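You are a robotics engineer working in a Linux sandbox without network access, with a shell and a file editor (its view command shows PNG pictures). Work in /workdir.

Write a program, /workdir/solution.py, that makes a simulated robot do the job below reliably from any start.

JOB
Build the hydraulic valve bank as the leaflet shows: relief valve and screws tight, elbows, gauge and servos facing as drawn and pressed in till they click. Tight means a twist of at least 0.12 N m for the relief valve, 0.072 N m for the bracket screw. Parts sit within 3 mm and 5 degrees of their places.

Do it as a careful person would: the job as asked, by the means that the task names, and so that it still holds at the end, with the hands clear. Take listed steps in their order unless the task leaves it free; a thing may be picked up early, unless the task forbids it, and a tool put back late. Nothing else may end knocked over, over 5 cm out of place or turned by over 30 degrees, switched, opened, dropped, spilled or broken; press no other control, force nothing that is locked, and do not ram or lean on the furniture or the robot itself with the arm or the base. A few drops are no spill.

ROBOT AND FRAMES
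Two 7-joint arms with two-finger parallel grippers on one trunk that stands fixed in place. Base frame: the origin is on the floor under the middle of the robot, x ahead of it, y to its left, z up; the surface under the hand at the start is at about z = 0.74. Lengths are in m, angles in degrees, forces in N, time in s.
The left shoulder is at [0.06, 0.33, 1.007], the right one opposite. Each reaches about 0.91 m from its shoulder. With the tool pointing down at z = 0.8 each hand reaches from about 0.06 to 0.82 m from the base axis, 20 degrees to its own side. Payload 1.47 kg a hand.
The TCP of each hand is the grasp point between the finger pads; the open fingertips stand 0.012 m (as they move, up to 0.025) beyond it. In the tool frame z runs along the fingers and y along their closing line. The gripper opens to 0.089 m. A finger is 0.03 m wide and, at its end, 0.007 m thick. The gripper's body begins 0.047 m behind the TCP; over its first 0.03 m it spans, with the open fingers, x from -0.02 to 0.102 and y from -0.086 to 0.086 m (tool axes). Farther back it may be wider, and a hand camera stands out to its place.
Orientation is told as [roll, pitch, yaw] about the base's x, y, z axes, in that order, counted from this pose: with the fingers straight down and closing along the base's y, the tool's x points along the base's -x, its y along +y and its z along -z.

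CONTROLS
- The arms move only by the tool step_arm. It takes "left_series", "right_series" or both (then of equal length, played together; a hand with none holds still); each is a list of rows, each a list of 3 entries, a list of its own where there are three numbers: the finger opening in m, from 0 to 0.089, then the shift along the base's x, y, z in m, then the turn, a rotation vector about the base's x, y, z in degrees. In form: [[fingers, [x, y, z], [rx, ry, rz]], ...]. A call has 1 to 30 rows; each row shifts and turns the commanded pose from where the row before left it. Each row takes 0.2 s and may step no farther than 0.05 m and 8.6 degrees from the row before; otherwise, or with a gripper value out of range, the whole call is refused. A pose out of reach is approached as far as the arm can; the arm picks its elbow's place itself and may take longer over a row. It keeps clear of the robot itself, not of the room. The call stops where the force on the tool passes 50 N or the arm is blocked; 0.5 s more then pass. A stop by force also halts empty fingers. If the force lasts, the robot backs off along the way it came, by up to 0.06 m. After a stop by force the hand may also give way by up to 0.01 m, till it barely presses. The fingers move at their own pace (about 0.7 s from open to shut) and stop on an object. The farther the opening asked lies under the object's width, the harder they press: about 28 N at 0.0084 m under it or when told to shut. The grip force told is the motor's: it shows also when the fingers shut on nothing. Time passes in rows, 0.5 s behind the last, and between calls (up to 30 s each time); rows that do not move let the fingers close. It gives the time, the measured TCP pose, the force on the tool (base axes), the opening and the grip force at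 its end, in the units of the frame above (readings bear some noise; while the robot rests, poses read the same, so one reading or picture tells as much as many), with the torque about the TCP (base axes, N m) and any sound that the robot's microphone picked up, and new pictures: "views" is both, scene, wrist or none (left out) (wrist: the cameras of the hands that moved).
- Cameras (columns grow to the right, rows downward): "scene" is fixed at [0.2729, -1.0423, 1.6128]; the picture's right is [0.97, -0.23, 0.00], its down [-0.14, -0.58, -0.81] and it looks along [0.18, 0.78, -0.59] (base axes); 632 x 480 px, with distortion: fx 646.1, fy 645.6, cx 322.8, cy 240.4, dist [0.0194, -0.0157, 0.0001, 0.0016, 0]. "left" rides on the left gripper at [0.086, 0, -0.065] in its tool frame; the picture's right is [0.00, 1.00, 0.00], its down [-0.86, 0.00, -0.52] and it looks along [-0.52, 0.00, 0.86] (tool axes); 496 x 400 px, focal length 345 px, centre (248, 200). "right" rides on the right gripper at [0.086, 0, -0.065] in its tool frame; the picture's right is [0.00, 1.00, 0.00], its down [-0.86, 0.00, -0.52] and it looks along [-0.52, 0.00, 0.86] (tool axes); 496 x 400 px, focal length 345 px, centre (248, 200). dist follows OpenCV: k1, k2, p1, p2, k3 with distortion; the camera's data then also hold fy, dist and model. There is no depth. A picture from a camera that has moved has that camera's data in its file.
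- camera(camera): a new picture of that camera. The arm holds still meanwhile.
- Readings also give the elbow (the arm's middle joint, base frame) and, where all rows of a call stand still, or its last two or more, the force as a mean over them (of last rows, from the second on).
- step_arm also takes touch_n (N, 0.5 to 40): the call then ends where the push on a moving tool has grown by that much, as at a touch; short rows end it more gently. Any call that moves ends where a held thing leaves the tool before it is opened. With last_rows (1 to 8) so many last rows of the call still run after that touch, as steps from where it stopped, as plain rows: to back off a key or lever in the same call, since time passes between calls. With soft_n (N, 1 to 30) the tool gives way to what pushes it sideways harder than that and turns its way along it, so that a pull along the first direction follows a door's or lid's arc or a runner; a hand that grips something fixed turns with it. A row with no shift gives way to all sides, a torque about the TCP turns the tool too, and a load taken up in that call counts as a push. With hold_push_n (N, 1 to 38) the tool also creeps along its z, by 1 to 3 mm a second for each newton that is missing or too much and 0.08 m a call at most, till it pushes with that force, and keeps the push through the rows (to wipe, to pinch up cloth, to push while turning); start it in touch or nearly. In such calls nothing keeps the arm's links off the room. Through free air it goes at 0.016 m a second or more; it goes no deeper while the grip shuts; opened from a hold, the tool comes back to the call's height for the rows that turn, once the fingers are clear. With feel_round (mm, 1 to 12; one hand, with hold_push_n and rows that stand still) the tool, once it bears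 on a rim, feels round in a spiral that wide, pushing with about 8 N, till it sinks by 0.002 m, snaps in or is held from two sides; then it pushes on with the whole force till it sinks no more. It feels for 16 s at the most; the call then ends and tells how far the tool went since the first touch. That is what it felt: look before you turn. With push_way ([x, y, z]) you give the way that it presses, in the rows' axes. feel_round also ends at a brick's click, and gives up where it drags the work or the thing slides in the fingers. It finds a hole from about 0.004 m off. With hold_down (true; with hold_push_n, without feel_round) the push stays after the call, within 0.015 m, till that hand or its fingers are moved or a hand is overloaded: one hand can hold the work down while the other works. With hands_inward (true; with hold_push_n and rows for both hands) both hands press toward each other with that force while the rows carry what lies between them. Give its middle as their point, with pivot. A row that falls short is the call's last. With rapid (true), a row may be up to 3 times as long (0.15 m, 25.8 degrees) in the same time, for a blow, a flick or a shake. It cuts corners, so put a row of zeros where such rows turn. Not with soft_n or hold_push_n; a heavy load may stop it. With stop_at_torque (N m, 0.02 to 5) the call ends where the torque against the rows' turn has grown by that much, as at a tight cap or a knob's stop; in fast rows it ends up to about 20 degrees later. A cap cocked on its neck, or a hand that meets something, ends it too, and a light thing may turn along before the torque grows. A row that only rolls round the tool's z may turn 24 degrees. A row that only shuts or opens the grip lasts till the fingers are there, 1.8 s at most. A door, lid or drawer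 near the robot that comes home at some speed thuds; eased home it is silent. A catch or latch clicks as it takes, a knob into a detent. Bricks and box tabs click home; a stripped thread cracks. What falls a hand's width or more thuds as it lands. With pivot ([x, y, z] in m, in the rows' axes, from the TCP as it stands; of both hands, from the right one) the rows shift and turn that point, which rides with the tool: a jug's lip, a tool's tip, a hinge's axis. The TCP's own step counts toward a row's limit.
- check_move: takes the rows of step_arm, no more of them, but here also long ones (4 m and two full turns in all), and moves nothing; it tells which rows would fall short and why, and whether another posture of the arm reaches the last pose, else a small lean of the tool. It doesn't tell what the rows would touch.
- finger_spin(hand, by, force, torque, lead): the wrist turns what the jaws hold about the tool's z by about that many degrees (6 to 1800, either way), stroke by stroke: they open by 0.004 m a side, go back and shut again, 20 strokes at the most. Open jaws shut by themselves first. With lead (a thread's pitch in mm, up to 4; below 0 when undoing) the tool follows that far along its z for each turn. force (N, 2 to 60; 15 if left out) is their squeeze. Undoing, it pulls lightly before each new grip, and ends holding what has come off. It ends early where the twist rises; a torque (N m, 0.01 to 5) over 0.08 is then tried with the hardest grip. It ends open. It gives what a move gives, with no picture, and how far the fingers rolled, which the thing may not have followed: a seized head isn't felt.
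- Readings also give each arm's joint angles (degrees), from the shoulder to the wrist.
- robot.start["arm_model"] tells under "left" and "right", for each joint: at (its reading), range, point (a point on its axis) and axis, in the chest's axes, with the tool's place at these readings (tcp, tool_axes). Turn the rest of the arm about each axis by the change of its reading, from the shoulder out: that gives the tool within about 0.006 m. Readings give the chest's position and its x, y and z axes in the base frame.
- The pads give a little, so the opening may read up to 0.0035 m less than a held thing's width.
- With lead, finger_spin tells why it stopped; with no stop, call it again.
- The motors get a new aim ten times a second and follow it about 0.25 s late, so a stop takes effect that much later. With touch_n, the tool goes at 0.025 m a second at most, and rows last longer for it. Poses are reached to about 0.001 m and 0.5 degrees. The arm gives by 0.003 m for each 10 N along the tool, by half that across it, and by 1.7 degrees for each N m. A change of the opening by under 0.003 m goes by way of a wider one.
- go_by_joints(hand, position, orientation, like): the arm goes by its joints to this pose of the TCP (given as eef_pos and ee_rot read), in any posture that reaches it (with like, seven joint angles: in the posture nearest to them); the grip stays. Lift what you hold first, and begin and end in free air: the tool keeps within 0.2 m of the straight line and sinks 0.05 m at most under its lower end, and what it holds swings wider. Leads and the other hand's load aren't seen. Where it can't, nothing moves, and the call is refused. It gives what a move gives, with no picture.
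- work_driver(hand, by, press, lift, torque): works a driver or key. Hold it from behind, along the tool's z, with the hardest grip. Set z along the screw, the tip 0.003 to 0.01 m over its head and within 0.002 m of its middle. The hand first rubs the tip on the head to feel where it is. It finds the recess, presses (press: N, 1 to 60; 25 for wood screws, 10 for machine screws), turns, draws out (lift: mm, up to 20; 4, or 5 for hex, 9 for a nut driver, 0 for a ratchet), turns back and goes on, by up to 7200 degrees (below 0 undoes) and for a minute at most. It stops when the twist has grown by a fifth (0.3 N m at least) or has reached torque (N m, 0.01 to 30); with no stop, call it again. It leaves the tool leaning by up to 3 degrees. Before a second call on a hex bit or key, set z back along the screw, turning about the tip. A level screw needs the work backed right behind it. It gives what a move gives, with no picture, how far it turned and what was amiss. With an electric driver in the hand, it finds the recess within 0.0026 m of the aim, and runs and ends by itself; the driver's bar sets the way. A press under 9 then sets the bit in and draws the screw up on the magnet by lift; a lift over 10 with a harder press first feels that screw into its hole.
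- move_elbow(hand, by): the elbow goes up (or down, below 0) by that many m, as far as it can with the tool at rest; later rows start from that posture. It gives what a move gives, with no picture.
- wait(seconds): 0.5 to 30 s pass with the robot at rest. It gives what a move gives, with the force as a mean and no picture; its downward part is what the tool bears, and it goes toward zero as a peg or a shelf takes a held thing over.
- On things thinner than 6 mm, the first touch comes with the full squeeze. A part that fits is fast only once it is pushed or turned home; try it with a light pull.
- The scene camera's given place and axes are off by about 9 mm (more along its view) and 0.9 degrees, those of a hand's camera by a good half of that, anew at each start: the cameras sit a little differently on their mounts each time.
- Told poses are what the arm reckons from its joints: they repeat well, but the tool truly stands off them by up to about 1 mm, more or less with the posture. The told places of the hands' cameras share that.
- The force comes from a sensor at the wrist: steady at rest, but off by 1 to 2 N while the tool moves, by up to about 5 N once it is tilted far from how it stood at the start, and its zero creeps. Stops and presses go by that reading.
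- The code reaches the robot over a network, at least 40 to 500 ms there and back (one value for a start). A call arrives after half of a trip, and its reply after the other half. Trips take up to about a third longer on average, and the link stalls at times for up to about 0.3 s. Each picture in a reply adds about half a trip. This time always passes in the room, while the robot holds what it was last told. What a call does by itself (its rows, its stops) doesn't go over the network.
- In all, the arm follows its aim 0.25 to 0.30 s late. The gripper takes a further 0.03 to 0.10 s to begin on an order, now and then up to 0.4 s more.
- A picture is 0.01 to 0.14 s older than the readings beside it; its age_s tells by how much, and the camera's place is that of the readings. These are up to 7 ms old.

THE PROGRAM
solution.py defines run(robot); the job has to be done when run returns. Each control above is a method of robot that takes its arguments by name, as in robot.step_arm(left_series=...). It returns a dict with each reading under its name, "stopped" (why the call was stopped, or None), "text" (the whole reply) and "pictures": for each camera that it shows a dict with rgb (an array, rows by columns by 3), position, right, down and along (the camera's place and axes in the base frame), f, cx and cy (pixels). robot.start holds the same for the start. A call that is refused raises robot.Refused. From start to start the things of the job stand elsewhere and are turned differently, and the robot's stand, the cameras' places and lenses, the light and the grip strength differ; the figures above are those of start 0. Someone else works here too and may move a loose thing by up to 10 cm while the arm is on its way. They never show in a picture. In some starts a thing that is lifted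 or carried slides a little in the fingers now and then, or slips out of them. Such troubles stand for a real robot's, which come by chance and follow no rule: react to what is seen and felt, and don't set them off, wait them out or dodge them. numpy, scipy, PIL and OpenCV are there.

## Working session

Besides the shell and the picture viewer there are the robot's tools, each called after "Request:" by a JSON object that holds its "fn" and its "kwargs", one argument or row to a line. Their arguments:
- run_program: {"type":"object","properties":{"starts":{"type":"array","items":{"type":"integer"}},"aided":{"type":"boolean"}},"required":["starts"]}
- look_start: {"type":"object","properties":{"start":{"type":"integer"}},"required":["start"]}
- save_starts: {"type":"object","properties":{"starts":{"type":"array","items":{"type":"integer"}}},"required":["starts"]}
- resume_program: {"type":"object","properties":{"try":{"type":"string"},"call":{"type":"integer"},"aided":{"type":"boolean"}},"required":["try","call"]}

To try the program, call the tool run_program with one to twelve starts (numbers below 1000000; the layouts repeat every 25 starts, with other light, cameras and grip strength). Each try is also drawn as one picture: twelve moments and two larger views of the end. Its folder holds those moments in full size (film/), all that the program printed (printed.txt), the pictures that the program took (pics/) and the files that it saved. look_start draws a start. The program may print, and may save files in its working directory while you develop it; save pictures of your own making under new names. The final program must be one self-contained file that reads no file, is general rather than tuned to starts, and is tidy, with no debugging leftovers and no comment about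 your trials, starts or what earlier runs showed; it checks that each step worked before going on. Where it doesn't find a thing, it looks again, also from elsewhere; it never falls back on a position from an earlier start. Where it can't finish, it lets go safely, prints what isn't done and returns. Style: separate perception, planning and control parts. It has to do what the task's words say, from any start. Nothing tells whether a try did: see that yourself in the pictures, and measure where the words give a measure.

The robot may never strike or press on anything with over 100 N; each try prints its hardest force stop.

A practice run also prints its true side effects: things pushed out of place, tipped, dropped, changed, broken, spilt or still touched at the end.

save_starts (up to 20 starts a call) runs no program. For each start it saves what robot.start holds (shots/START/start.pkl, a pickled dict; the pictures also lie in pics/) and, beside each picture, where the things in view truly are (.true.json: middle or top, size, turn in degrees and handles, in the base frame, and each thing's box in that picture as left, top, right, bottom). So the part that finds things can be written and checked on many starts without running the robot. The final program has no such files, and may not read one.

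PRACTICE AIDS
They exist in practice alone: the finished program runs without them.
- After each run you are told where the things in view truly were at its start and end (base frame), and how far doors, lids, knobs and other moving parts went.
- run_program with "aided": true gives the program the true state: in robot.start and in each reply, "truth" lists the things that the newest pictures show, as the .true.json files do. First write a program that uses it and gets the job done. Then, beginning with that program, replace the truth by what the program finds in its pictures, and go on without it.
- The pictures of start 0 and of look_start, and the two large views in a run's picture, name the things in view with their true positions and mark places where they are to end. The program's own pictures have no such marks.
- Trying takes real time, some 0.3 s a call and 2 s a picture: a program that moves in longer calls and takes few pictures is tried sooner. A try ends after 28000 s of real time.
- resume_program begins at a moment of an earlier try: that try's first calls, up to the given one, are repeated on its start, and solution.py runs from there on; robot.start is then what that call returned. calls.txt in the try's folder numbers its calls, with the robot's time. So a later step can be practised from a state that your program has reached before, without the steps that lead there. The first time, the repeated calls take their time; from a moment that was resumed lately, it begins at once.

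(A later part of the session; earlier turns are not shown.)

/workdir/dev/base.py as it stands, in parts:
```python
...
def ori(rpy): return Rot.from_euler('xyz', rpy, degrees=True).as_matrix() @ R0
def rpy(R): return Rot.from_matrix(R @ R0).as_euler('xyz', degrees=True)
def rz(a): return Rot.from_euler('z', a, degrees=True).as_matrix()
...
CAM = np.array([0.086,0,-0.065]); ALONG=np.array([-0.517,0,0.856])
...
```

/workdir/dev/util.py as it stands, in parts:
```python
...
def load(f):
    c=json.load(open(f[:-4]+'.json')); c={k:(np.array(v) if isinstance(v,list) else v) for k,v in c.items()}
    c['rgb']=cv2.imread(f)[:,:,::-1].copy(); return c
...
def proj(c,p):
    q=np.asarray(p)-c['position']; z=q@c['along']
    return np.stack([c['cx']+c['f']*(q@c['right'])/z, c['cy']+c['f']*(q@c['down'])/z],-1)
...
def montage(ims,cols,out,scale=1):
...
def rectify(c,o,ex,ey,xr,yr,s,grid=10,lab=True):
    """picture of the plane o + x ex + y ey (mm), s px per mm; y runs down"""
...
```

View /workdir/tmp/a.png

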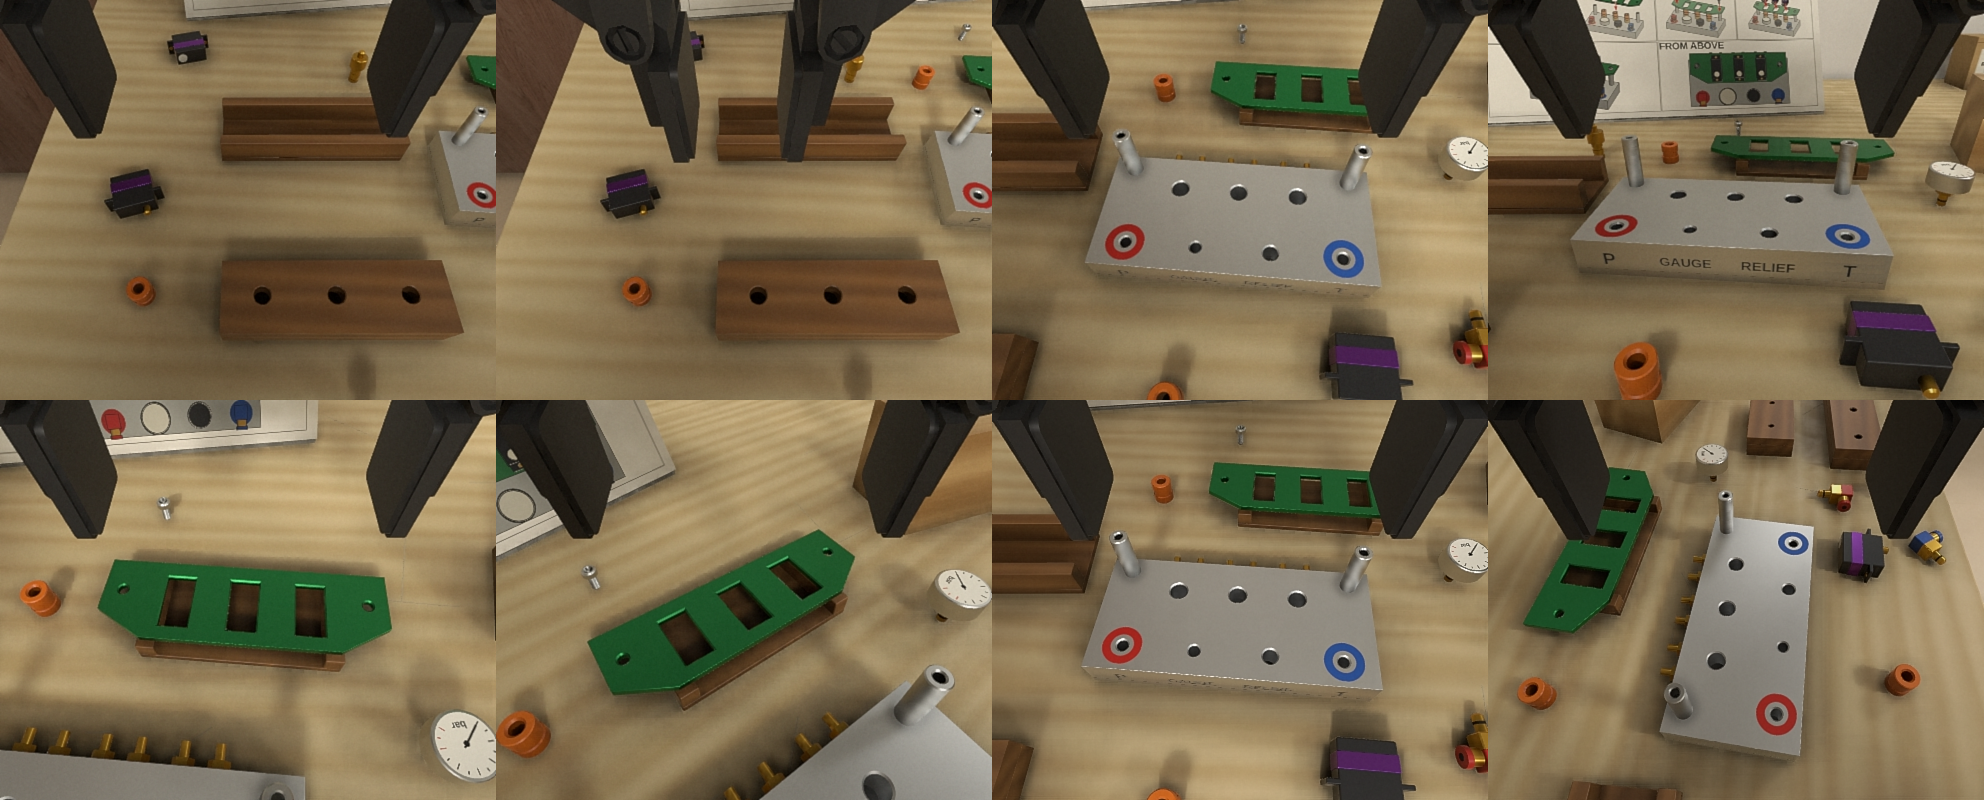

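```bash
cd /workdir; cat > dev/ba.py <<'E'
import sys,pickle; sys.path.insert(0,'dev')
from util import *
from base import *
from scipy.optimize import least_squares
L=pickle.load(open('runs/007_start7/log.pkl','rb'))
ex=rz(-95)[:,0]; ey=rz(-95)[:,1]
if __name__=='__main__':
    ims=[rectify(L[i]['pic'],[0.565,0.037,0.762],ex,-ey,(-90,90),(-55,50),5,10) for i in (23,45)]
    ims+=[rectify(L[i]['pic'],[0.673,-0.02,0.758],ex,-ey,(-90,90),(-40,50),5,10) for i in (24,26)]
    montage(ims,2,'tmp/a.png')
E
python3 dev/ba.py
```

```text
(no output)
```

View /workdir/tmp/a.png

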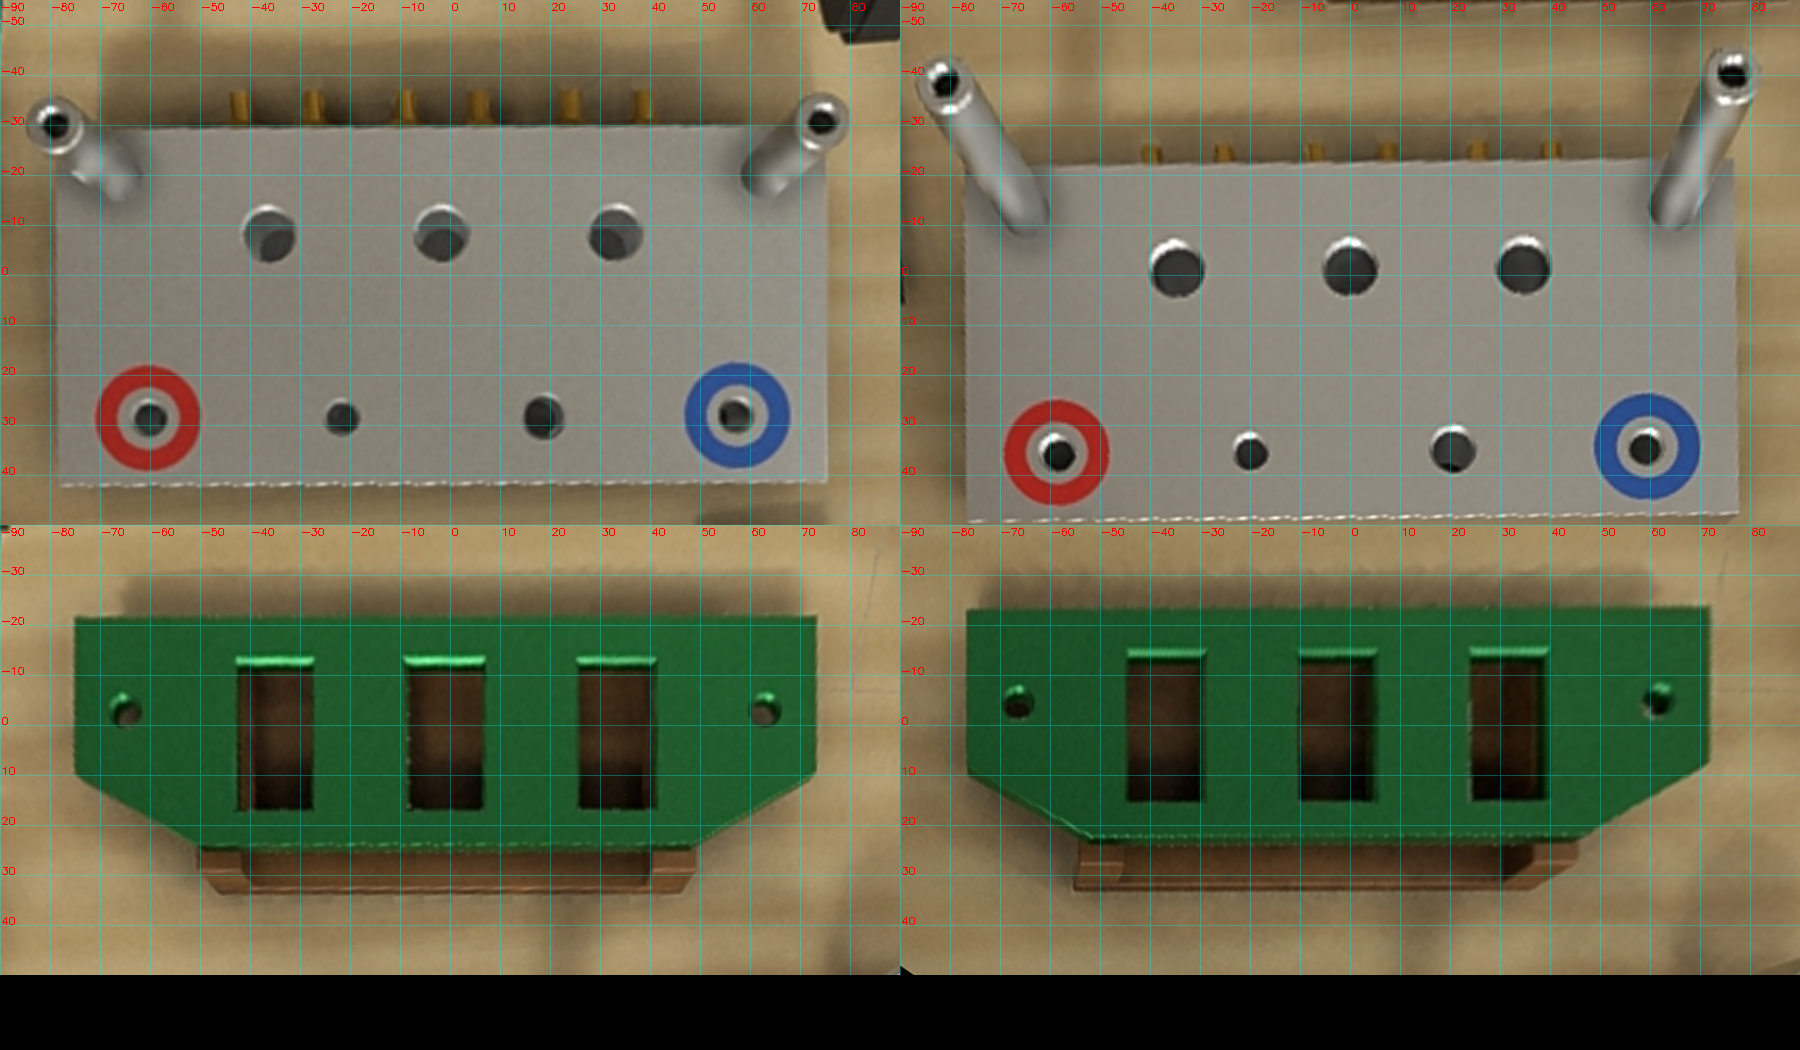

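```bash
cd /workdir; cat >> dev/ba.py <<'E'
def fix(c,x):
    A=np.stack([c['right'],c['down'],c['along']],1); U,_,V=np.linalg.svd(A); A=U@V
    B=A@Rot.from_rotvec(x[3:6]).as_matrix()
    return dict(c,position=c['position']+A@x[:3],right=B[:,0],down=B[:,1],along=B[:,2])
def rings(c):
    out={}
    im=rectify(c,[0.565,0.037,0.760],ex,-ey,(-100,100),(-60,70),5,0).astype(float)
    for k,(x0,sc) in {'r':(-60,im[...,0]-im[...,1]),'b':(60,im[...,2]-im[...,0])}.items():
        m=np.zeros(sc.shape,bool); m[(30+60-22)*5:(30+60+22)*5,(x0+100-22)*5:(x0+100+22)*5]=True
        th=np.percentile(sc[m],95)*0.6
        n,lab,st,_=cv2.connectedComponentsWithStats((m&(sc>th)).astype(np.uint8))
        j=1+st[1:,4].argmax()
        cnt=max(cv2.findContours((lab==j).astype(np.uint8),cv2.RETR_EXTERNAL,cv2.CHAIN_APPROX_NONE)[0],key=len)
        (u,v),(a,b),_=cv2.fitEllipse(cnt)
        if abs(a-b)<6 and 95<a<120:
            P=np.array([0.565,0.037,0.760])+((u/5-100)*ex-(v/5-60)*ey)/1000
            out[k]=proj(c,P)
    return out
obs=[(i,k,uv) for i,l in enumerate(L) if l['tag']=='block' for k,uv in rings(l['pic']).items()]
def res(x):
    r=[]
    for i,k,uv in obs:
        c=fix(L[i]['pic'],x[:6] if L[i]['hand']=='left' else x[6:12])
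        P=np.array([*x[12:14],x[16]]) if k=='r' else np.array([*x[14:16],x[16]])
        r+=list(proj(c,P)-uv)
    r+=list(x[:3]/0.004)+list(x[3:6]/0.006)+list(x[6:9]/0.004)+list(x[9:12]/0.006)
    return np.array(r)
s=least_squares(res,np.r_[np.zeros(12),0.54,0.1,0.53,-0.02,0.76],x_scale=0.001)
X={'left':s.x[:6],'right':s.x[6:12]}
def cam(i): return fix(L[i]['pic'],X[L[i]['hand']])
if __name__=='__main__':
    print(s.x*1000,np.linalg.norm(s.x[12:14]-s.x[14:16]),len(obs)); print(s.fun.round(2))
    d=s.x[14:16]-s.x[12:14]; print(np.degrees(np.arctan2(d[1],d[0])))
E
python3 dev/ba.py
```

```text
[ -3.5129   0.8228  -5.9316   0.8227   3.846   -0.6286   0.3838   5.0716   0.0575  -2.6046   1.7992   4.3275 541.6096  99.6678 531.8674 -20.9236
 761.9528] 0.12098432594661612 28
[ 1.86 -0.21  2.27  0.24  3.32  0.6   2.96  0.43  0.22 -0.43  0.41 -0.53 -1.87  0.2  -1.32 -0.51 -1.87  0.26 -1.32 -0.41 -1.9   0.31 -1.32 -0.37
 -1.86  0.27 -1.31 -0.4  -1.55  0.26 -1.12 -0.33  1.32 -0.05  2.16  0.17 -1.81  0.95 -3.25  1.01 -2.92 -0.49 -2.88 -0.84  1.54  0.85  0.43  1.54
  2.8  -1.16  2.03  0.42  2.95 -1.8   2.4  -0.03 -0.88  0.21 -1.48  0.14  0.64 -0.1   0.1   1.27  0.01 -0.43  0.3   0.72]
-94.61871712357286
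```

```bash
cd /workdir; cat > tmp/t.py <<'E'
import sys; sys.path.insert(0,'dev')
from ba import *
ims=[]
for i in (0,1,2,33,34,35):
    l=L[i]; c=cam(i); c0=l['pic']
    A=np.stack([c0['right'],c0['down'],c0['along']],1)
    T=np.array([[0,-0.856,-0.517],[1,0,0],[0,-0.517,0.856]])
    R=A@T.T; p=c0['position']-R@CAM
    im=cv2.resize(c['rgb'],None,fx=3,fy=3,interpolation=cv2.INTER_CUBIC)
    im=(255*(im/255.)**0.6).astype(np.uint8)
    g=l['gap']*500; tip=np.interp(l['gap']*1000,[0,15,30,45,60,75,89],[24.5,25.3,25,23.6,21.3,17.4,12.4])
    for s in (-1,1):
        for pts in ([(15,g,tip-30),(15,g,tip),(-15,g,tip),(-15,g,tip-30)],[(15,g,tip),(15,g+7,tip),(15,g+7,tip-12)]):
            P=np.array(pts)*[1,s,1]/1000@R.T+p
            cv2.polylines(im,[(proj(c,P)*3).astype(np.int32)],False,(255,0,0),1)
    ims.append(im[::-1,::-1][:540,:760] if i%33!=2 else im[::-1,::-1][:540,360:1120])
montage(ims,3,'tmp/a.png',0.85)
E
python3 tmp/t.py
```

```text
(no output)
```

View /workdir/tmp/a.png

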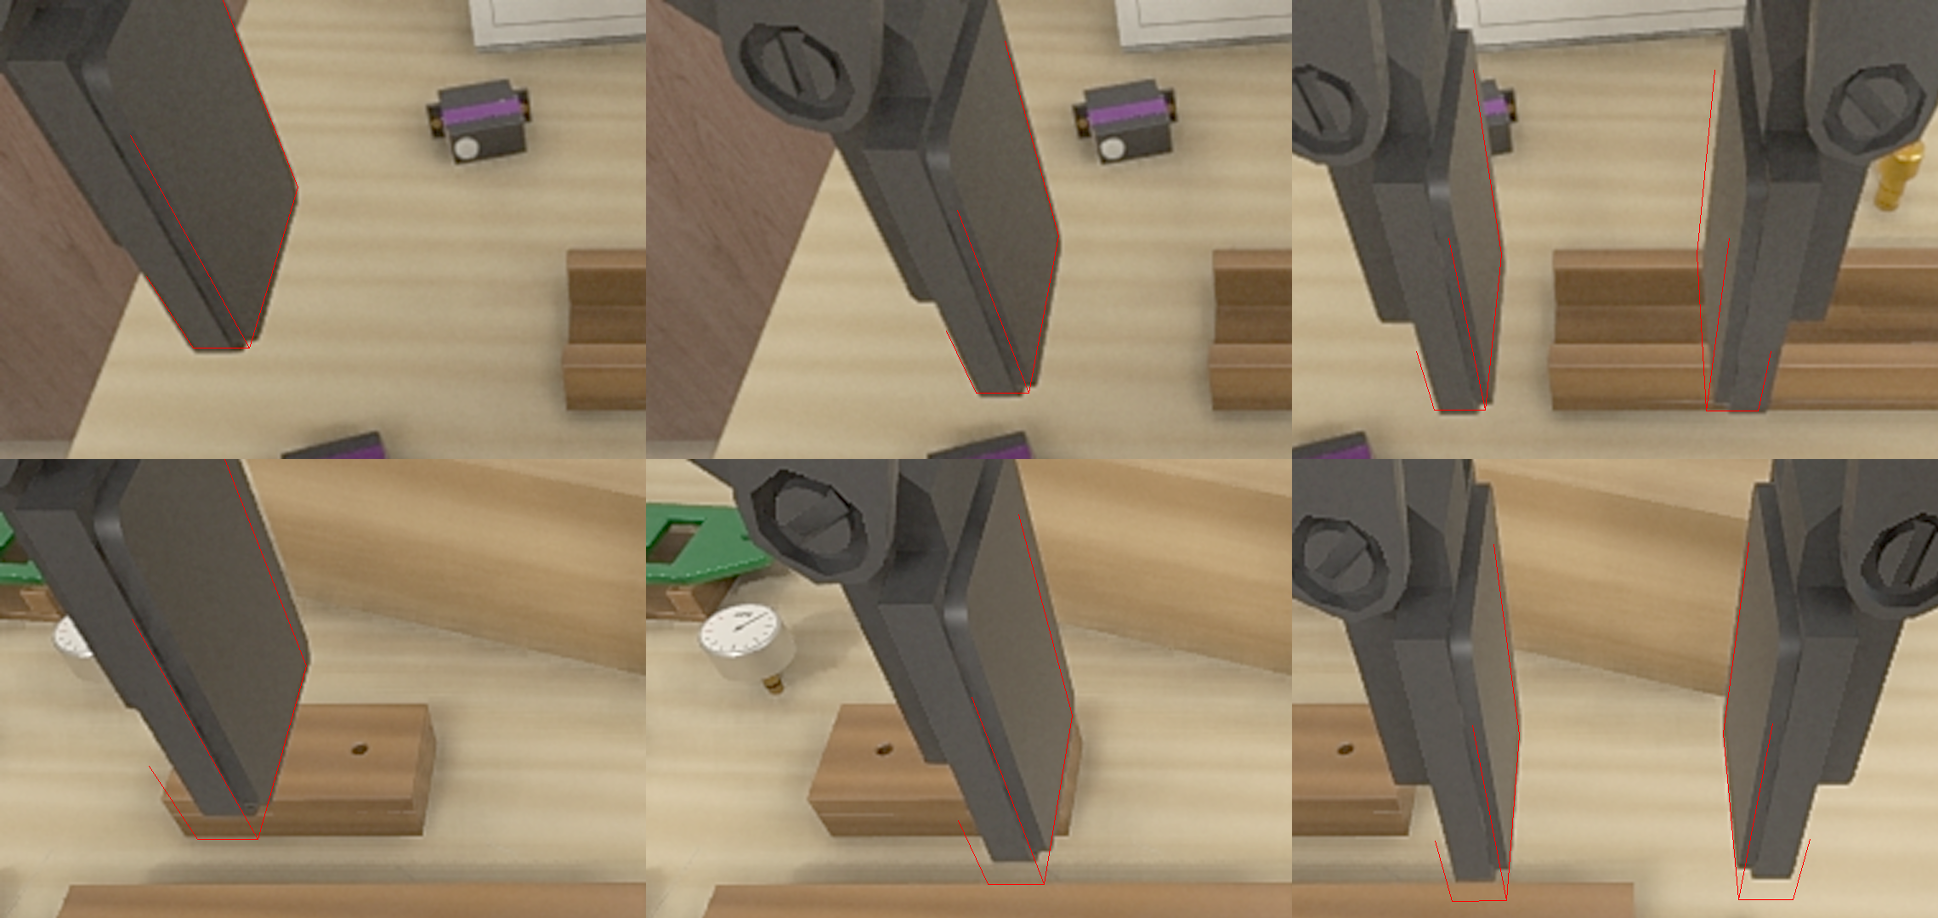

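```bash
cd /workdir; cat > dev/fcal.py <<'E'
import sys,pickle; sys.path.insert(0,'dev')
import numpy as np, cv2
from scipy.spatial.transform import Rotation as Rot
from scipy.optimize import least_squares
from scipy.ndimage import map_coordinates
np.set_printoptions(precision=3,suppress=True,linewidth=170)
CAMP=np.array([0.086,0,-0.065]); 
a=np.radians(31.13); CAMR=np.array([[0,-np.cos(a),-np.sin(a)],[1,0,0],[0,-np.sin(a),np.cos(a)]])
def tip(g): return -0.0299+np.sqrt(0.055**2-(g/2-0.009)**2)
M0=np.array([15,1.0,16,7,0,13,12.,8])
def edges(g,m=M0):
    px,pz,fx,fy,fz,ry,rz_,rx_=m
    segs=[((-px,0,-26),(-px,0,-5),10),((-11,0,-pz),(11,0,-pz),10),((fx,3,-fz),(fx,6,-fz),5),((fx,fy,-2),(fx,fy,-10),6),((rx_,ry,-rz_-3),(rx_,ry,-rz_-14),6)]
    P=[];T=[];K=[]
    for s in (-1,1):
        for k,(a,b,n) in enumerate(segs):
            a=np.array(a,float);b=np.array(b,float)
            p=(a+np.linspace(0,1,n)[:,None]*(b-a))/1000+[0,g/2,tip(g)]
            P.append(p*[1,s,1]); T.append(np.tile((b-a)*[1,s,1]*s/np.linalg.norm(b-a),(n,1))); K+=[k]*n
    return np.vstack(P),np.vstack(T),np.array(K)
def pr(P,x,f=345.2):
    q=(P-CAMP-x[:3])@(CAMR@Rot.from_rotvec(x[3:6]).as_matrix())
    return q[...,:2]/q[...,2:]*f+[247.5,199.5]
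def normals(P,T,x):
    u=pr(P,x); d=pr(P+1e-4*T,x)-u; d/=np.linalg.norm(d,axis=1)[:,None]
    return u,np.stack([d[:,1],-d[:,0]],1)
def samp(im,u): return map_coordinates(im,[u[...,1],u[...,0]],order=1,mode='nearest')
def measure(grey,g,x,R,m=M0):
    P,T,K=edges(g,m); u,n=normals(P,T,x)
    s=np.arange(-R,R+.01,.25)
    U=u[:,None]+s[None,:,None]*n[:,None]
    d=samp(grey,U+n[:,None]*.75)-samp(grey,U-n[:,None]*.75)
    d=d*(samp(grey,U-n[:,None]*2.5)<0.6*samp(grey,U+n[:,None]*2.5))
    w=np.clip(d-0.6*d.max(1,keepdims=True),0,None)+1e-9
    return u+n*((w*s).sum(1)/w.sum(1))[:,None],n,d.max(1)>6
def coarse(views):
    best=None
    r=np.arange(-14,14.1,1)/1000
    G=np.stack(np.meshgrid(r,r,r),-1).reshape(-1,3)
    sc=0
    for grey,g in views:
        lg=np.log(cv2.GaussianBlur(grey,(0,0),1.5)+10)
        P,T,K=edges(g); _,n=normals(P,T,np.zeros(6))
        u=pr(P[None]-G[:,None],np.zeros(6))
        sc=sc+np.clip(samp(lg,u+3*n)-samp(lg,u-3*n),-.5,.5).sum(1)
    return np.r_[G[sc.argmax()],0,0,0]
def calib(views,m=M0):
    x=coarse(views)
    for R in (5,3,2.5):
        obs=[measure(gr,g,x,R,m) for gr,g in views]
        def res(x):
            return np.concatenate([((pr(edges(g,m)[0],x)-u)*n).sum(1)*ok for (gr,g),(u,n,ok) in zip(views,obs)]+[x[3:]/0.005*0.6])
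        s=least_squares(res,x,x_scale=0.001,loss='soft_l1',f_scale=0.4); x=s.x
    return x,s.fun,obs
def grey(rgb): return np.asarray(rgb,np.float32).mean(2)
if __name__=='__main__':
    L=pickle.load(open('runs/007_start7/log.pkl','rb'))
    sets=[[(grey(L[i]['pic']['rgb']),L[i]['gap']) for i in I] for I in ([0,1,2,3],[33,34,35,36])]
    import glob,json
    for r,gaps in (('006_start1',[.0883,.0595,.0397,.0195]),):
        fs=sorted(glob.glob(f'runs/{r}/pics/*right.png'))[1:5]
        sets.append([(grey(cv2.imread(f)),g) for f,g in zip(fs,gaps)])
    for s in range(28):
        d=pickle.load(open(f'shots/{s}/start.pkl','rb'))
        for h in ('left','right'): sets.append([(grey(d['pictures'][h]['rgb']),d[h+'_finger_gap'])])
    m=M0.copy()
    for it in range(3):
        out=[calib(v,m) for v in sets]
        def res(z):
            r=[]
            for j,(v,(x,_,obs)) in enumerate(zip(sets,out)):
                xx=z[8+6*j:14+6*j]; mm=z[:8]
                r+=[((pr(edges(g,mm)[0],xx)-u)*n).sum(1)*ok for (gr,g),(u,n,ok) in zip(v,obs)]+[xx[3:]/0.005*0.6,xx[:3]/0.003*.6]
            return np.concatenate(r+[(z[:8]-M0)*[10,1,1,1,10,1,1,1]])
        s=least_squares(res,np.r_[m,np.concatenate([o[0] for o in out])],x_scale='jac',loss='soft_l1',f_scale=0.4,max_nfev=6); m=s.x[:8]; print(m)
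    out=[calib(v,m) for v in sets]
    X=np.array([o[0] for o in out]); print(X[:3]*1000); print(X[3:].mean(0)*1000,X[3:].std(0)*1000)
    print(np.array([np.sqrt(np.mean(o[1]**2)) for o in out]))
    K=edges(.089)[2]
    for o in out[:3]:
        for v in o[1][:-3].reshape(4,-1): print([round(float(np.median(v[K==k])),2) for k in range(5)])
    pickle.dump((m,X),open('tmp/fcal.pkl','wb'))
E
time python3 dev/fcal.py
```

```text
[14.902  0.873 15.796  6.997  0.517 13.28  11.359  8.185]
[14.733  0.69  15.714  7.004  1.276 13.49  18.287  8.192]
[14.684  0.62  15.686  7.023  1.372 13.535 50.212  8.239]
[[ 1.414 -1.688 -6.519  4.31  -2.671  3.642]
 [-0.499  0.981 -4.038 -2.703 -2.041  4.491]
 [-2.574 -1.708  4.171  1.329  1.401 -0.872]]
[ 0.796  0.524  1.325 -1.339 -1.176 -1.077] [4.141 3.241 5.172 3.437 6.005 7.052]
[0.366 0.367 0.538 0.361 0.331 0.423 0.409 0.176 0.479 0.528 0.439 0.424 0.271 0.346 0.349 0.727 0.4   0.318 0.459 0.314 0.364 0.389 0.345 0.793 0.455 0.349 0.413 0.451
 0.567 0.329 0.177 0.457 0.469 0.491 0.449 0.349 0.428 0.296 0.48  0.424 0.437 0.454 0.268 0.616 0.374 0.523 0.429 0.302 0.41  0.272 0.403 0.287 0.409 0.87  0.475 0.175
 0.455 0.345 0.247]
[0.25, -0.12, 0.01, -0.09, 0.0]
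[0.04, -0.18, 0.09, 0.15, 0.0]
[0.04, 0.0, 0.02, 0.04, 0.0]
[0.37, 0.0, 0.14, -0.08, 0.0]
[0.12, -0.15, 0.14, -0.18, 0.0]
[-0.13, -0.17, 0.2, 0.02, 0.0]
[0.0, -0.06, -0.34, 0.03, 0.0]
[0.27, 0.32, 0.12, -0.14, 0.0]
[0.31, -0.04, 0.28, -0.26, 0.0]
[0.1, -0.08, 0.13, 0.11, 0.0]
[-0.01, -0.21, -0.12, 0.32, 0.0]
[0.23, 0.19, -0.06, 0.09, 0.0]
real	2m10.910s
user	2m5.417s
sys	0m4.583s
```

```bash
cd /workdir; cat > tmp/t.py <<'E'
import sys; sys.path.insert(0,'dev')
import ba; from ba import *
from fcal import CAMR
m,XF=pickle.load(open('tmp/fcal.pkl','rb'))
XX={'left':np.r_[XF[0,:3]@CAMR,XF[0,3:]],'right':np.r_[XF[1,:3]@CAMR,XF[1,3:]]}
for i,l in enumerate(L):
    if l['tag']!='block': continue
    c=fix(l['pic'],XX[l['hand']]); o=rings(l['pic'])
    r=onz(c,*o['r'],0.762); b=onz(c,*o['b'],0.762); d=b-r
    k=0.122/np.linalg.norm(d); mid=c['position']+((r+b)/2-c['position'])*k
    print(i,l['hand'],rpy(l['R']).round(0),((r+b)/2*1000).round(1),round(np.linalg.norm(d)*1000,2),round(np.degrees(np.arctan2(d[1],d[0])),2),(mid*1000).round(1),l['q'].round(0))
E
python3 tmp/t.py
```

```text
15 left [ 0. -0.  0.] [537.4  38.9 762. ] 121.65 -95.05 [537.6  38.9 761.5] [  73.   36.  -52.   99.   32.   60. -169.]
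16 left [  0. -30.  -0.] [537.4  38.5 762. ] 121.36 -95.01 [538.2  38.5 761.5] [ 105.   28.  -64.  135.   20.   11. -150.]
17 left [  0.   0. -45.] [537.6  39.  762. ] 121.79 -95.02 [537.7  38.9 761.7] [ -13.   35.   52.  100.  -32.   60. -175.]
18 left [ -0.  -0. -65.] [538.2  39.4 762. ] 121.91 -94.96 [538.3  39.3 761.9] [ -26.   87.  104.   95.  -85.  103. -175.]
19 left [  0.  -0. -65.] [538.2  39.4 762. ] 121.86 -94.97 [538.2  39.3 761.8] [ -26.   87.  104.   95.  -85.  103. -175.]
20 left [  0.  -0. -65.] [538.2  39.5 762. ] 121.85 -94.97 [538.2  39.3 761.8] [ -26.   87.  104.   95.  -85.  103. -175.]
21 left [  0.  -0. -65.] [538.2  39.4 762. ] 121.85 -94.97 [538.2  39.3 761.8] [ -26.   87.  104.   95.  -85.  103. -175.]
22 left [ -0.  -0. -65.] [538.1  39.4 762. ] 121.78 -94.97 [538.1  39.2 761.7] [ -25.   92.  108.   95.  -90.  108. -175.]
23 left [ 0. 20. -0.] [537.3  38.9 762. ] 121.77 -94.96 [537.3  38.9 761.6] [  -5.   87.  105.   55.  -79.  117. -124.]
45 right [-0.  0.  0.] [532.9  40.6 762. ] 121.02 -94.7 [533.5  40.6 760.6] [ 175.  -50. -118.   86.  -46.   72. -118.]
46 right [  0. -30.  -0.] [532.3  40.7 762. ] 120.56 -94.54 [534.   40.7 760.8] [ 168.  -37. -115.  118.  -81.   52.  -80.]
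47 right [ -0.  -0. -45.] [533.4  41.7 762. ] 121.11 -94.75 [533.7  41.1 760.7] [ 176.  -56. -114.   82.  -51.   75.  -70.]
48 right [  0.   0. -85.] [534.5  42.2 762. ] 121.0 -94.77 [534.4  41.3 760.4] [175. -76. -89.  73. -76.  95. -25.]
49 right [  0.   0. -94.] [534.7  42.1 762. ] 121.04 -94.78 [534.4  41.3 760.5] [176. -75. -90.  72. -76.  95. -17.]
```

```bash
cd /workdir; cat > tmp/t.py <<'E'
import sys; sys.path.insert(0,'dev')
from base import *
from fcal import CAMR
m,XF=pickle.load(open('tmp/fcal.pkl','rb'))
k=3;A=[]
for s in range(28):
    d=pickle.load(open(f'shots/{s}/start.pkl','rb'))
    for h in ('left','right'):
        c=d['pictures'][h]; R=ori(d[h+'_ee_rot'])
        o=(R.T@(c['position']-d[h+'_eef_pos'])-CAM)*1000
        rv=Rot.from_matrix(CAMR.T@R.T@np.stack([c['right'],c['down'],c['along']],1)).as_rotvec()*1000
        if s in (0,1,2,7,25,26,27): print(s,h,o.round(1),rv.round(1),(XF[k]*1000).round(1))
        A.append(np.r_[o,rv,XF[k]*1000]); k+=1
A=np.array(A); print(A.mean(0).round(2),A.std(0).round(2)); print([np.corrcoef(A[:,i],A[:,6+i])[0,1].round(2) for i in range(6)])
L=pickle.load(open('runs/007_start7/log.pkl','rb'))
for i in [0,1,2,3,4,5,6,7,15,16,17,18,19,23,33,34,35,36,37,38,39,45,46,47,48,49]:
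    l=L[i];c=l['pic']; o=c['position']-l['p']-l['R']@CAM
    print(i,(o*1000).round(1),(l['R'].T@o*1000).round(1),rpy(l['R']).round(0))
E
python3 tmp/t.py
```

```text
0 left [-0.   1.6 -0.1] [-1.   0.  -1.7] [ 3.3  8.3 -3.   0.1  3.7  4.9]
0 right [ 0.6 -1.1  0.1] [-0.1  0.3 -0.9] [-3.7  8.   5.   0.5  0.1  4.9]
1 left [ 0.1  1.3 -0.1] [ 0.3 -0.3  0.3] [ 3.9 -1.3  5.4 -1.  -0.8 -3.6]
1 right [ 0.6 -0.8  0.5] [ 0.1 -0.5  0. ] [-2.2 -1.5  4.2 -2.3 -0.5 -1.3]
2 left [ 2.6  0.2 -0.1] [-1.  -0.9 -0.6] [ 5.7 -3.9  6.5  0.2 -0.7  0.3]
2 right [-0.6 -0.6 -0.1] [-0.7 -1.2  0.5] [ 5.6 -0.6 -4.  -3.8 -2.8 -8.5]
7 left [-2.   0.1 -0. ] [ 0.7 -0.9  0.5] [ 1.7 -2.  -6.3  0.9 -0.6  3.1]
7 right [1.3 0.3 0.3] [ 0.9 -2.  -0.8] [-0.5  0.9 -3.9 -3.3 -1.3  4.4]
25 left [-0.1 -2.  -0.2] [0.6 0.1 0.1] [  3.6   1.1   3.5   0.8 -22.  -22.6]
25 right [0.2 0.8 0.2] [-0.   0.4 -1.4] [  2.6  -5.1   2.9  -1.8 -11.3  -7.2]
26 left [-1.3 -0.8 -0.2] [-0.2  0.3  0.7] [ 1.  -0.5  3.  -1.4 -2.3 -0.5]
26 right [0.8 0.6 0.4] [-0.5 -0.1  0.7] [-1.   0.1 -1.5 -0.1 -2.1  0.8]
27 left [-1.4  0.8  0.1] [-0.   2.2  0.3] [ 4.   5.8 -4.9 -1.7 -3.5 -8.7]
27 right [ 1.1 -0.   0.4] [-0.2  2.3  0.4] [-3.9  1.   2.8  0.8 -4.4 -4.3]
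[ 0.14  0.02  0.15 -0.23 -0.26  0.02  0.8   0.52  1.33 -1.34 -1.18 -1.08] [0.97 1.04 0.36 0.87 0.93 0.81 4.14 3.24 5.17 3.44 6.01 7.05]
[np.float64(0.22), np.float64(-0.09), np.float64(-0.26), np.float64(0.01), np.float64(-0.15), np.float64(0.08)]
0 [2.1 0.4 0.1] [-2.1  0.4 -0. ] [ 0. -0. -0.]
1 [2.  0.4 0.1] [-2.   0.4 -0. ] [ 0. -0. -0.]
2 [2.  0.4 0.1] [-2.   0.4 -0. ] [ 0. -0. -0.]
3 [2.  0.4 0.1] [-2.   0.4 -0. ] [ 0. -0. -0.]
4 [1.5 0.7 0.2] [-1.4  0.7 -0.7] [ 0. 20. -0.]
5 [ 1.8  0.9 -0.1] [-1.4  0.9  1.1] [  0. -35.  -0.]
6 [1.9 0.3 0. ] [-1.4  0.3  1.3] [  0. -45.   0.]
7 [ 1.4  0.6 -0.6] [0.2 1.5 0.6] [ -0. -40. -60.]
15 [2.  0.6 0.4] [-2.   0.6 -0.3] [ 0. -0.  0.]
16 [ 1.9  0.1 -0.1] [-1.6  0.1  1. ] [  0. -30.  -0.]
17 [1.7 0.3 0.3] [-1.   1.4 -0.3] [  0.   0. -45.]
18 [2.3 0.6 0.1] [-0.4  2.3 -0. ] [ -0.  -0. -65.]
19 [2.4 0.5 0.1] [-0.5  2.4 -0. ] [  0.  -0. -65.]
23 [1.8 0.3 0. ] [-1.7  0.3 -0.6] [ 0. 20. -0.]
33 [-1.1  0.3 -0.2] [1.1 0.3 0.2] [0. 0. 0.]
34 [-1.2  0.3 -0.2] [1.2 0.3 0.2] [0. 0. 0.]
35 [-1.2  0.3 -0.2] [1.2 0.3 0.2] [0. 0. 0.]
36 [-1.2  0.3 -0.2] [1.2 0.3 0.2] [0. 0. 0.]
37 [-1.7  0.4 -0.2] [1.5 0.4 0.8] [ 0. 20.  0.]
38 [-1.3  0.3 -0. ] [ 1.1  0.3 -0.7] [ -0. -35.   0.]
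39 [-1.   0.4 -0.5] [ 1.   0.4 -0.4] [ -0. -45.   0.]
45 [-0.8 -0.1 -0.4] [ 0.8 -0.1  0.4] [-0.  0.  0.]
46 [-1.1 -0.  -0.4] [ 1.1 -0.  -0.2] [  0. -30.  -0.]
47 [-1.4  0.5 -0.5] [ 1.4 -0.6  0.5] [ -0.  -0. -45.]
48 [-0.7  0.5 -0.6] [ 0.6 -0.6  0.6] [  0.   0. -85.]
49 [-0.9  0.6 -0.2] [ 0.5 -1.   0.2] [  0.   0. -94.]
```

```bash
cd /workdir; cat > dev/meas.py <<'E'
import sys; sys.path.insert(0,'dev')
from util import *
from base import *
from fcal import CAMR
L=pickle.load(open('runs/007_start7/log.pkl','rb'))
m,XF=pickle.load(open('tmp/fcal.pkl','rb'))
def cam(i):
    l=L[i]; c=l['pic']; x=XF[0 if l['hand']=='left' else 1]
    A=np.stack([c['right'],c['down'],c['along']],1); R=A@CAMR.T
    off={'left':[.0019,.0004,0.0001],'right':[-.0012,.0003,-.0003]}[l['hand']]
    B=A@Rot.from_rotvec(x[3:]).as_matrix()
    return dict(c,position=c['position']-off+R@x[:3],right=B[:,0],down=B[:,1],along=B[:,2])
def side(i,xy,w=18,h=(-38,4),s=12):
    c=cam(i); d=np.r_[xy,0]-c['position']; d[2]=0; d/=np.linalg.norm(d)
    print(i,'elev',np.degrees(np.arctan2(c['position'][2]-0.755,np.linalg.norm(np.array(xy)-c['position'][:2]))).round(1))
    return rectify(c,np.r_[xy,0.74],[d[1],-d[0],0],[0,0,-1],(-w,w),h,s,2,False)
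E
cat > tmp/t.py <<'E'
import sys; sys.path.insert(0,'dev')
from meas import *
ims=[side(14,[.403,.204]),side(11,[.477,.338]),side(39,[.419,-.304]),side(42,[.474,-.333]),side(44,[.6,-.111])]
ims+=[rectify(cam(4),[.55,.355,.7545],rz(-163)[:,0],-rz(-163)[:,1],(-22,22),(-22,22),10,2,False),rectify(cam(28),[.419,-.038,.748],rz(22)[:,0],-rz(22)[:,1],(-18,18),(-20,22),12,2,False)]
montage(ims,4,'tmp/a.png')
E
python3 tmp/t.py
```

```text
14 elev 14.7
11 elev 11.6
39 elev 14.2
42 elev 11.8
44 elev 19.4
```

View /workdir/tmp/a.png

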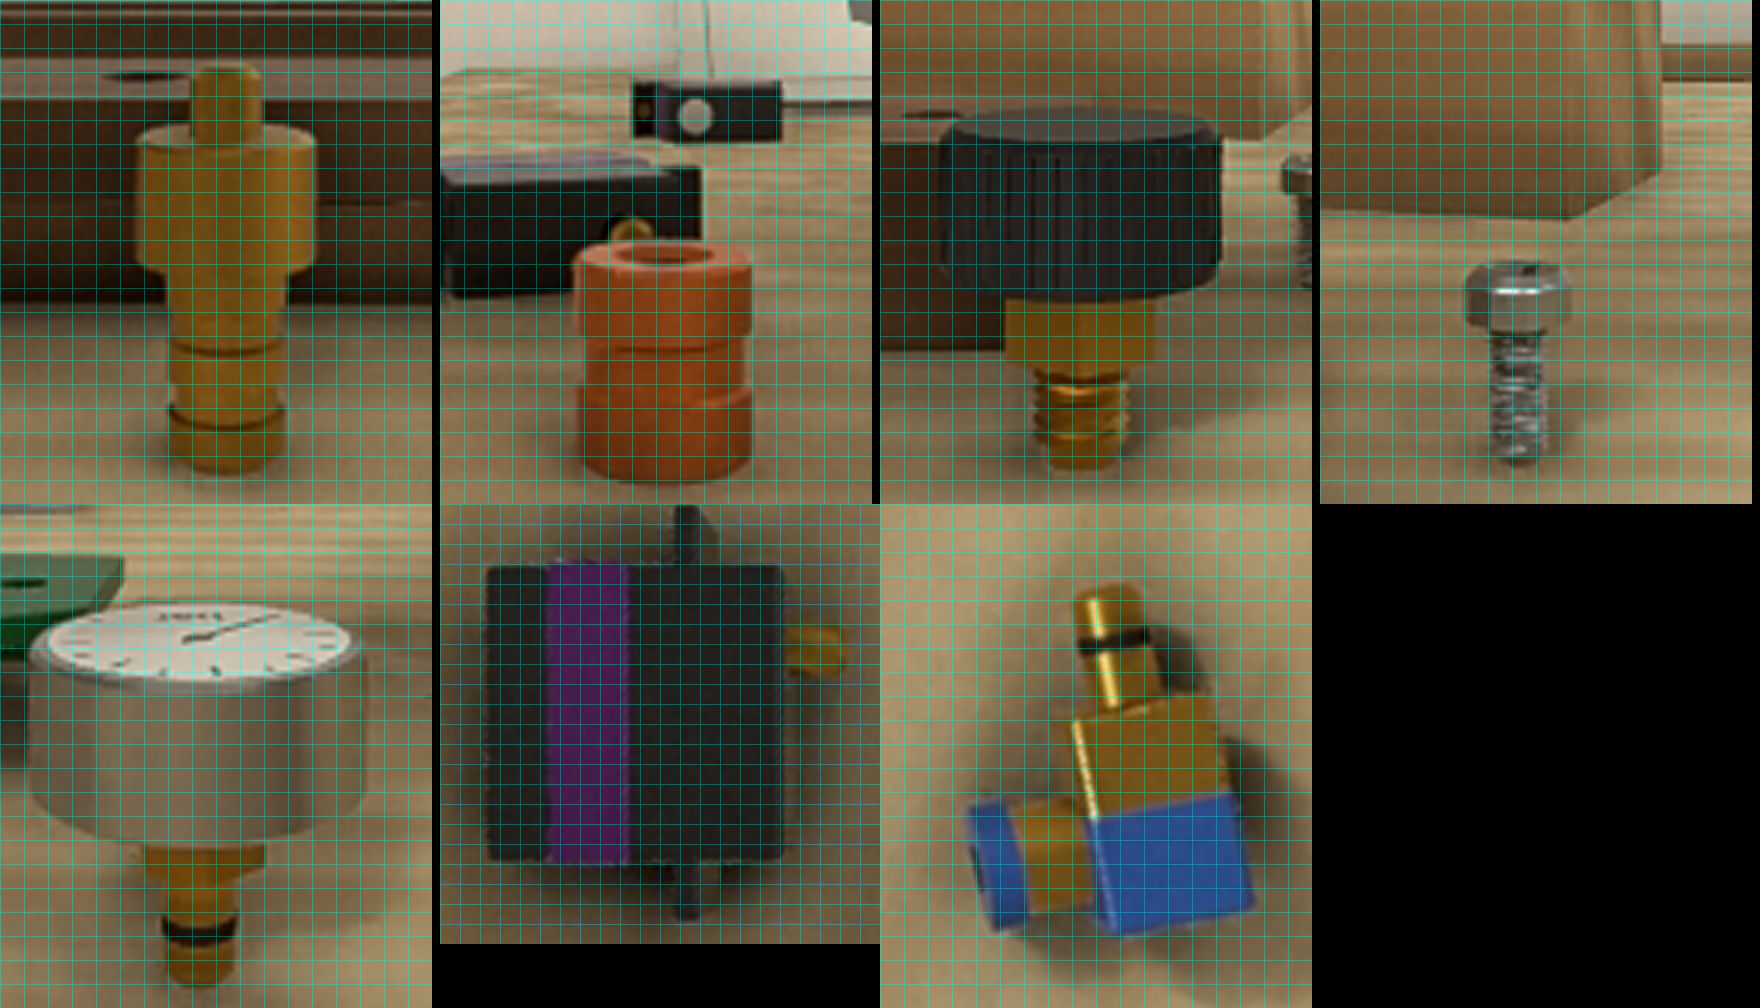

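```bash
cd /workdir; cat > tmp/t.py <<'E'
import sys; sys.path.insert(0,'dev')
from meas import *
ex=rz(-95)[:,0]; ey=rz(-95)[:,1]
o=np.array([0.5356,0.0385,0.7617])
def pt(i,u,v): return (cam(i),495-u,399-v)
ims=[rectify(cam(23),o,ex,-ey,(-90,90),(-75,20),5,5),rectify(cam(24),[0.671,-0.02,0.758],ex,-ey,(-90,90),(-40,40),5,5)]
ims+=[rectify(cam(16),o+0.05*ey,ex,[0,0,-1],(-90,90),(-45,30),5,5),rectify(cam(25),[0.671,-0.02,0.758]-0.024*ey,ex,[0,0,-1],(-90,90),(-35,30),5,5)]
montage(ims,2,'tmp/a.png')
E
python3 tmp/t.py
```

```text
(no output)
```

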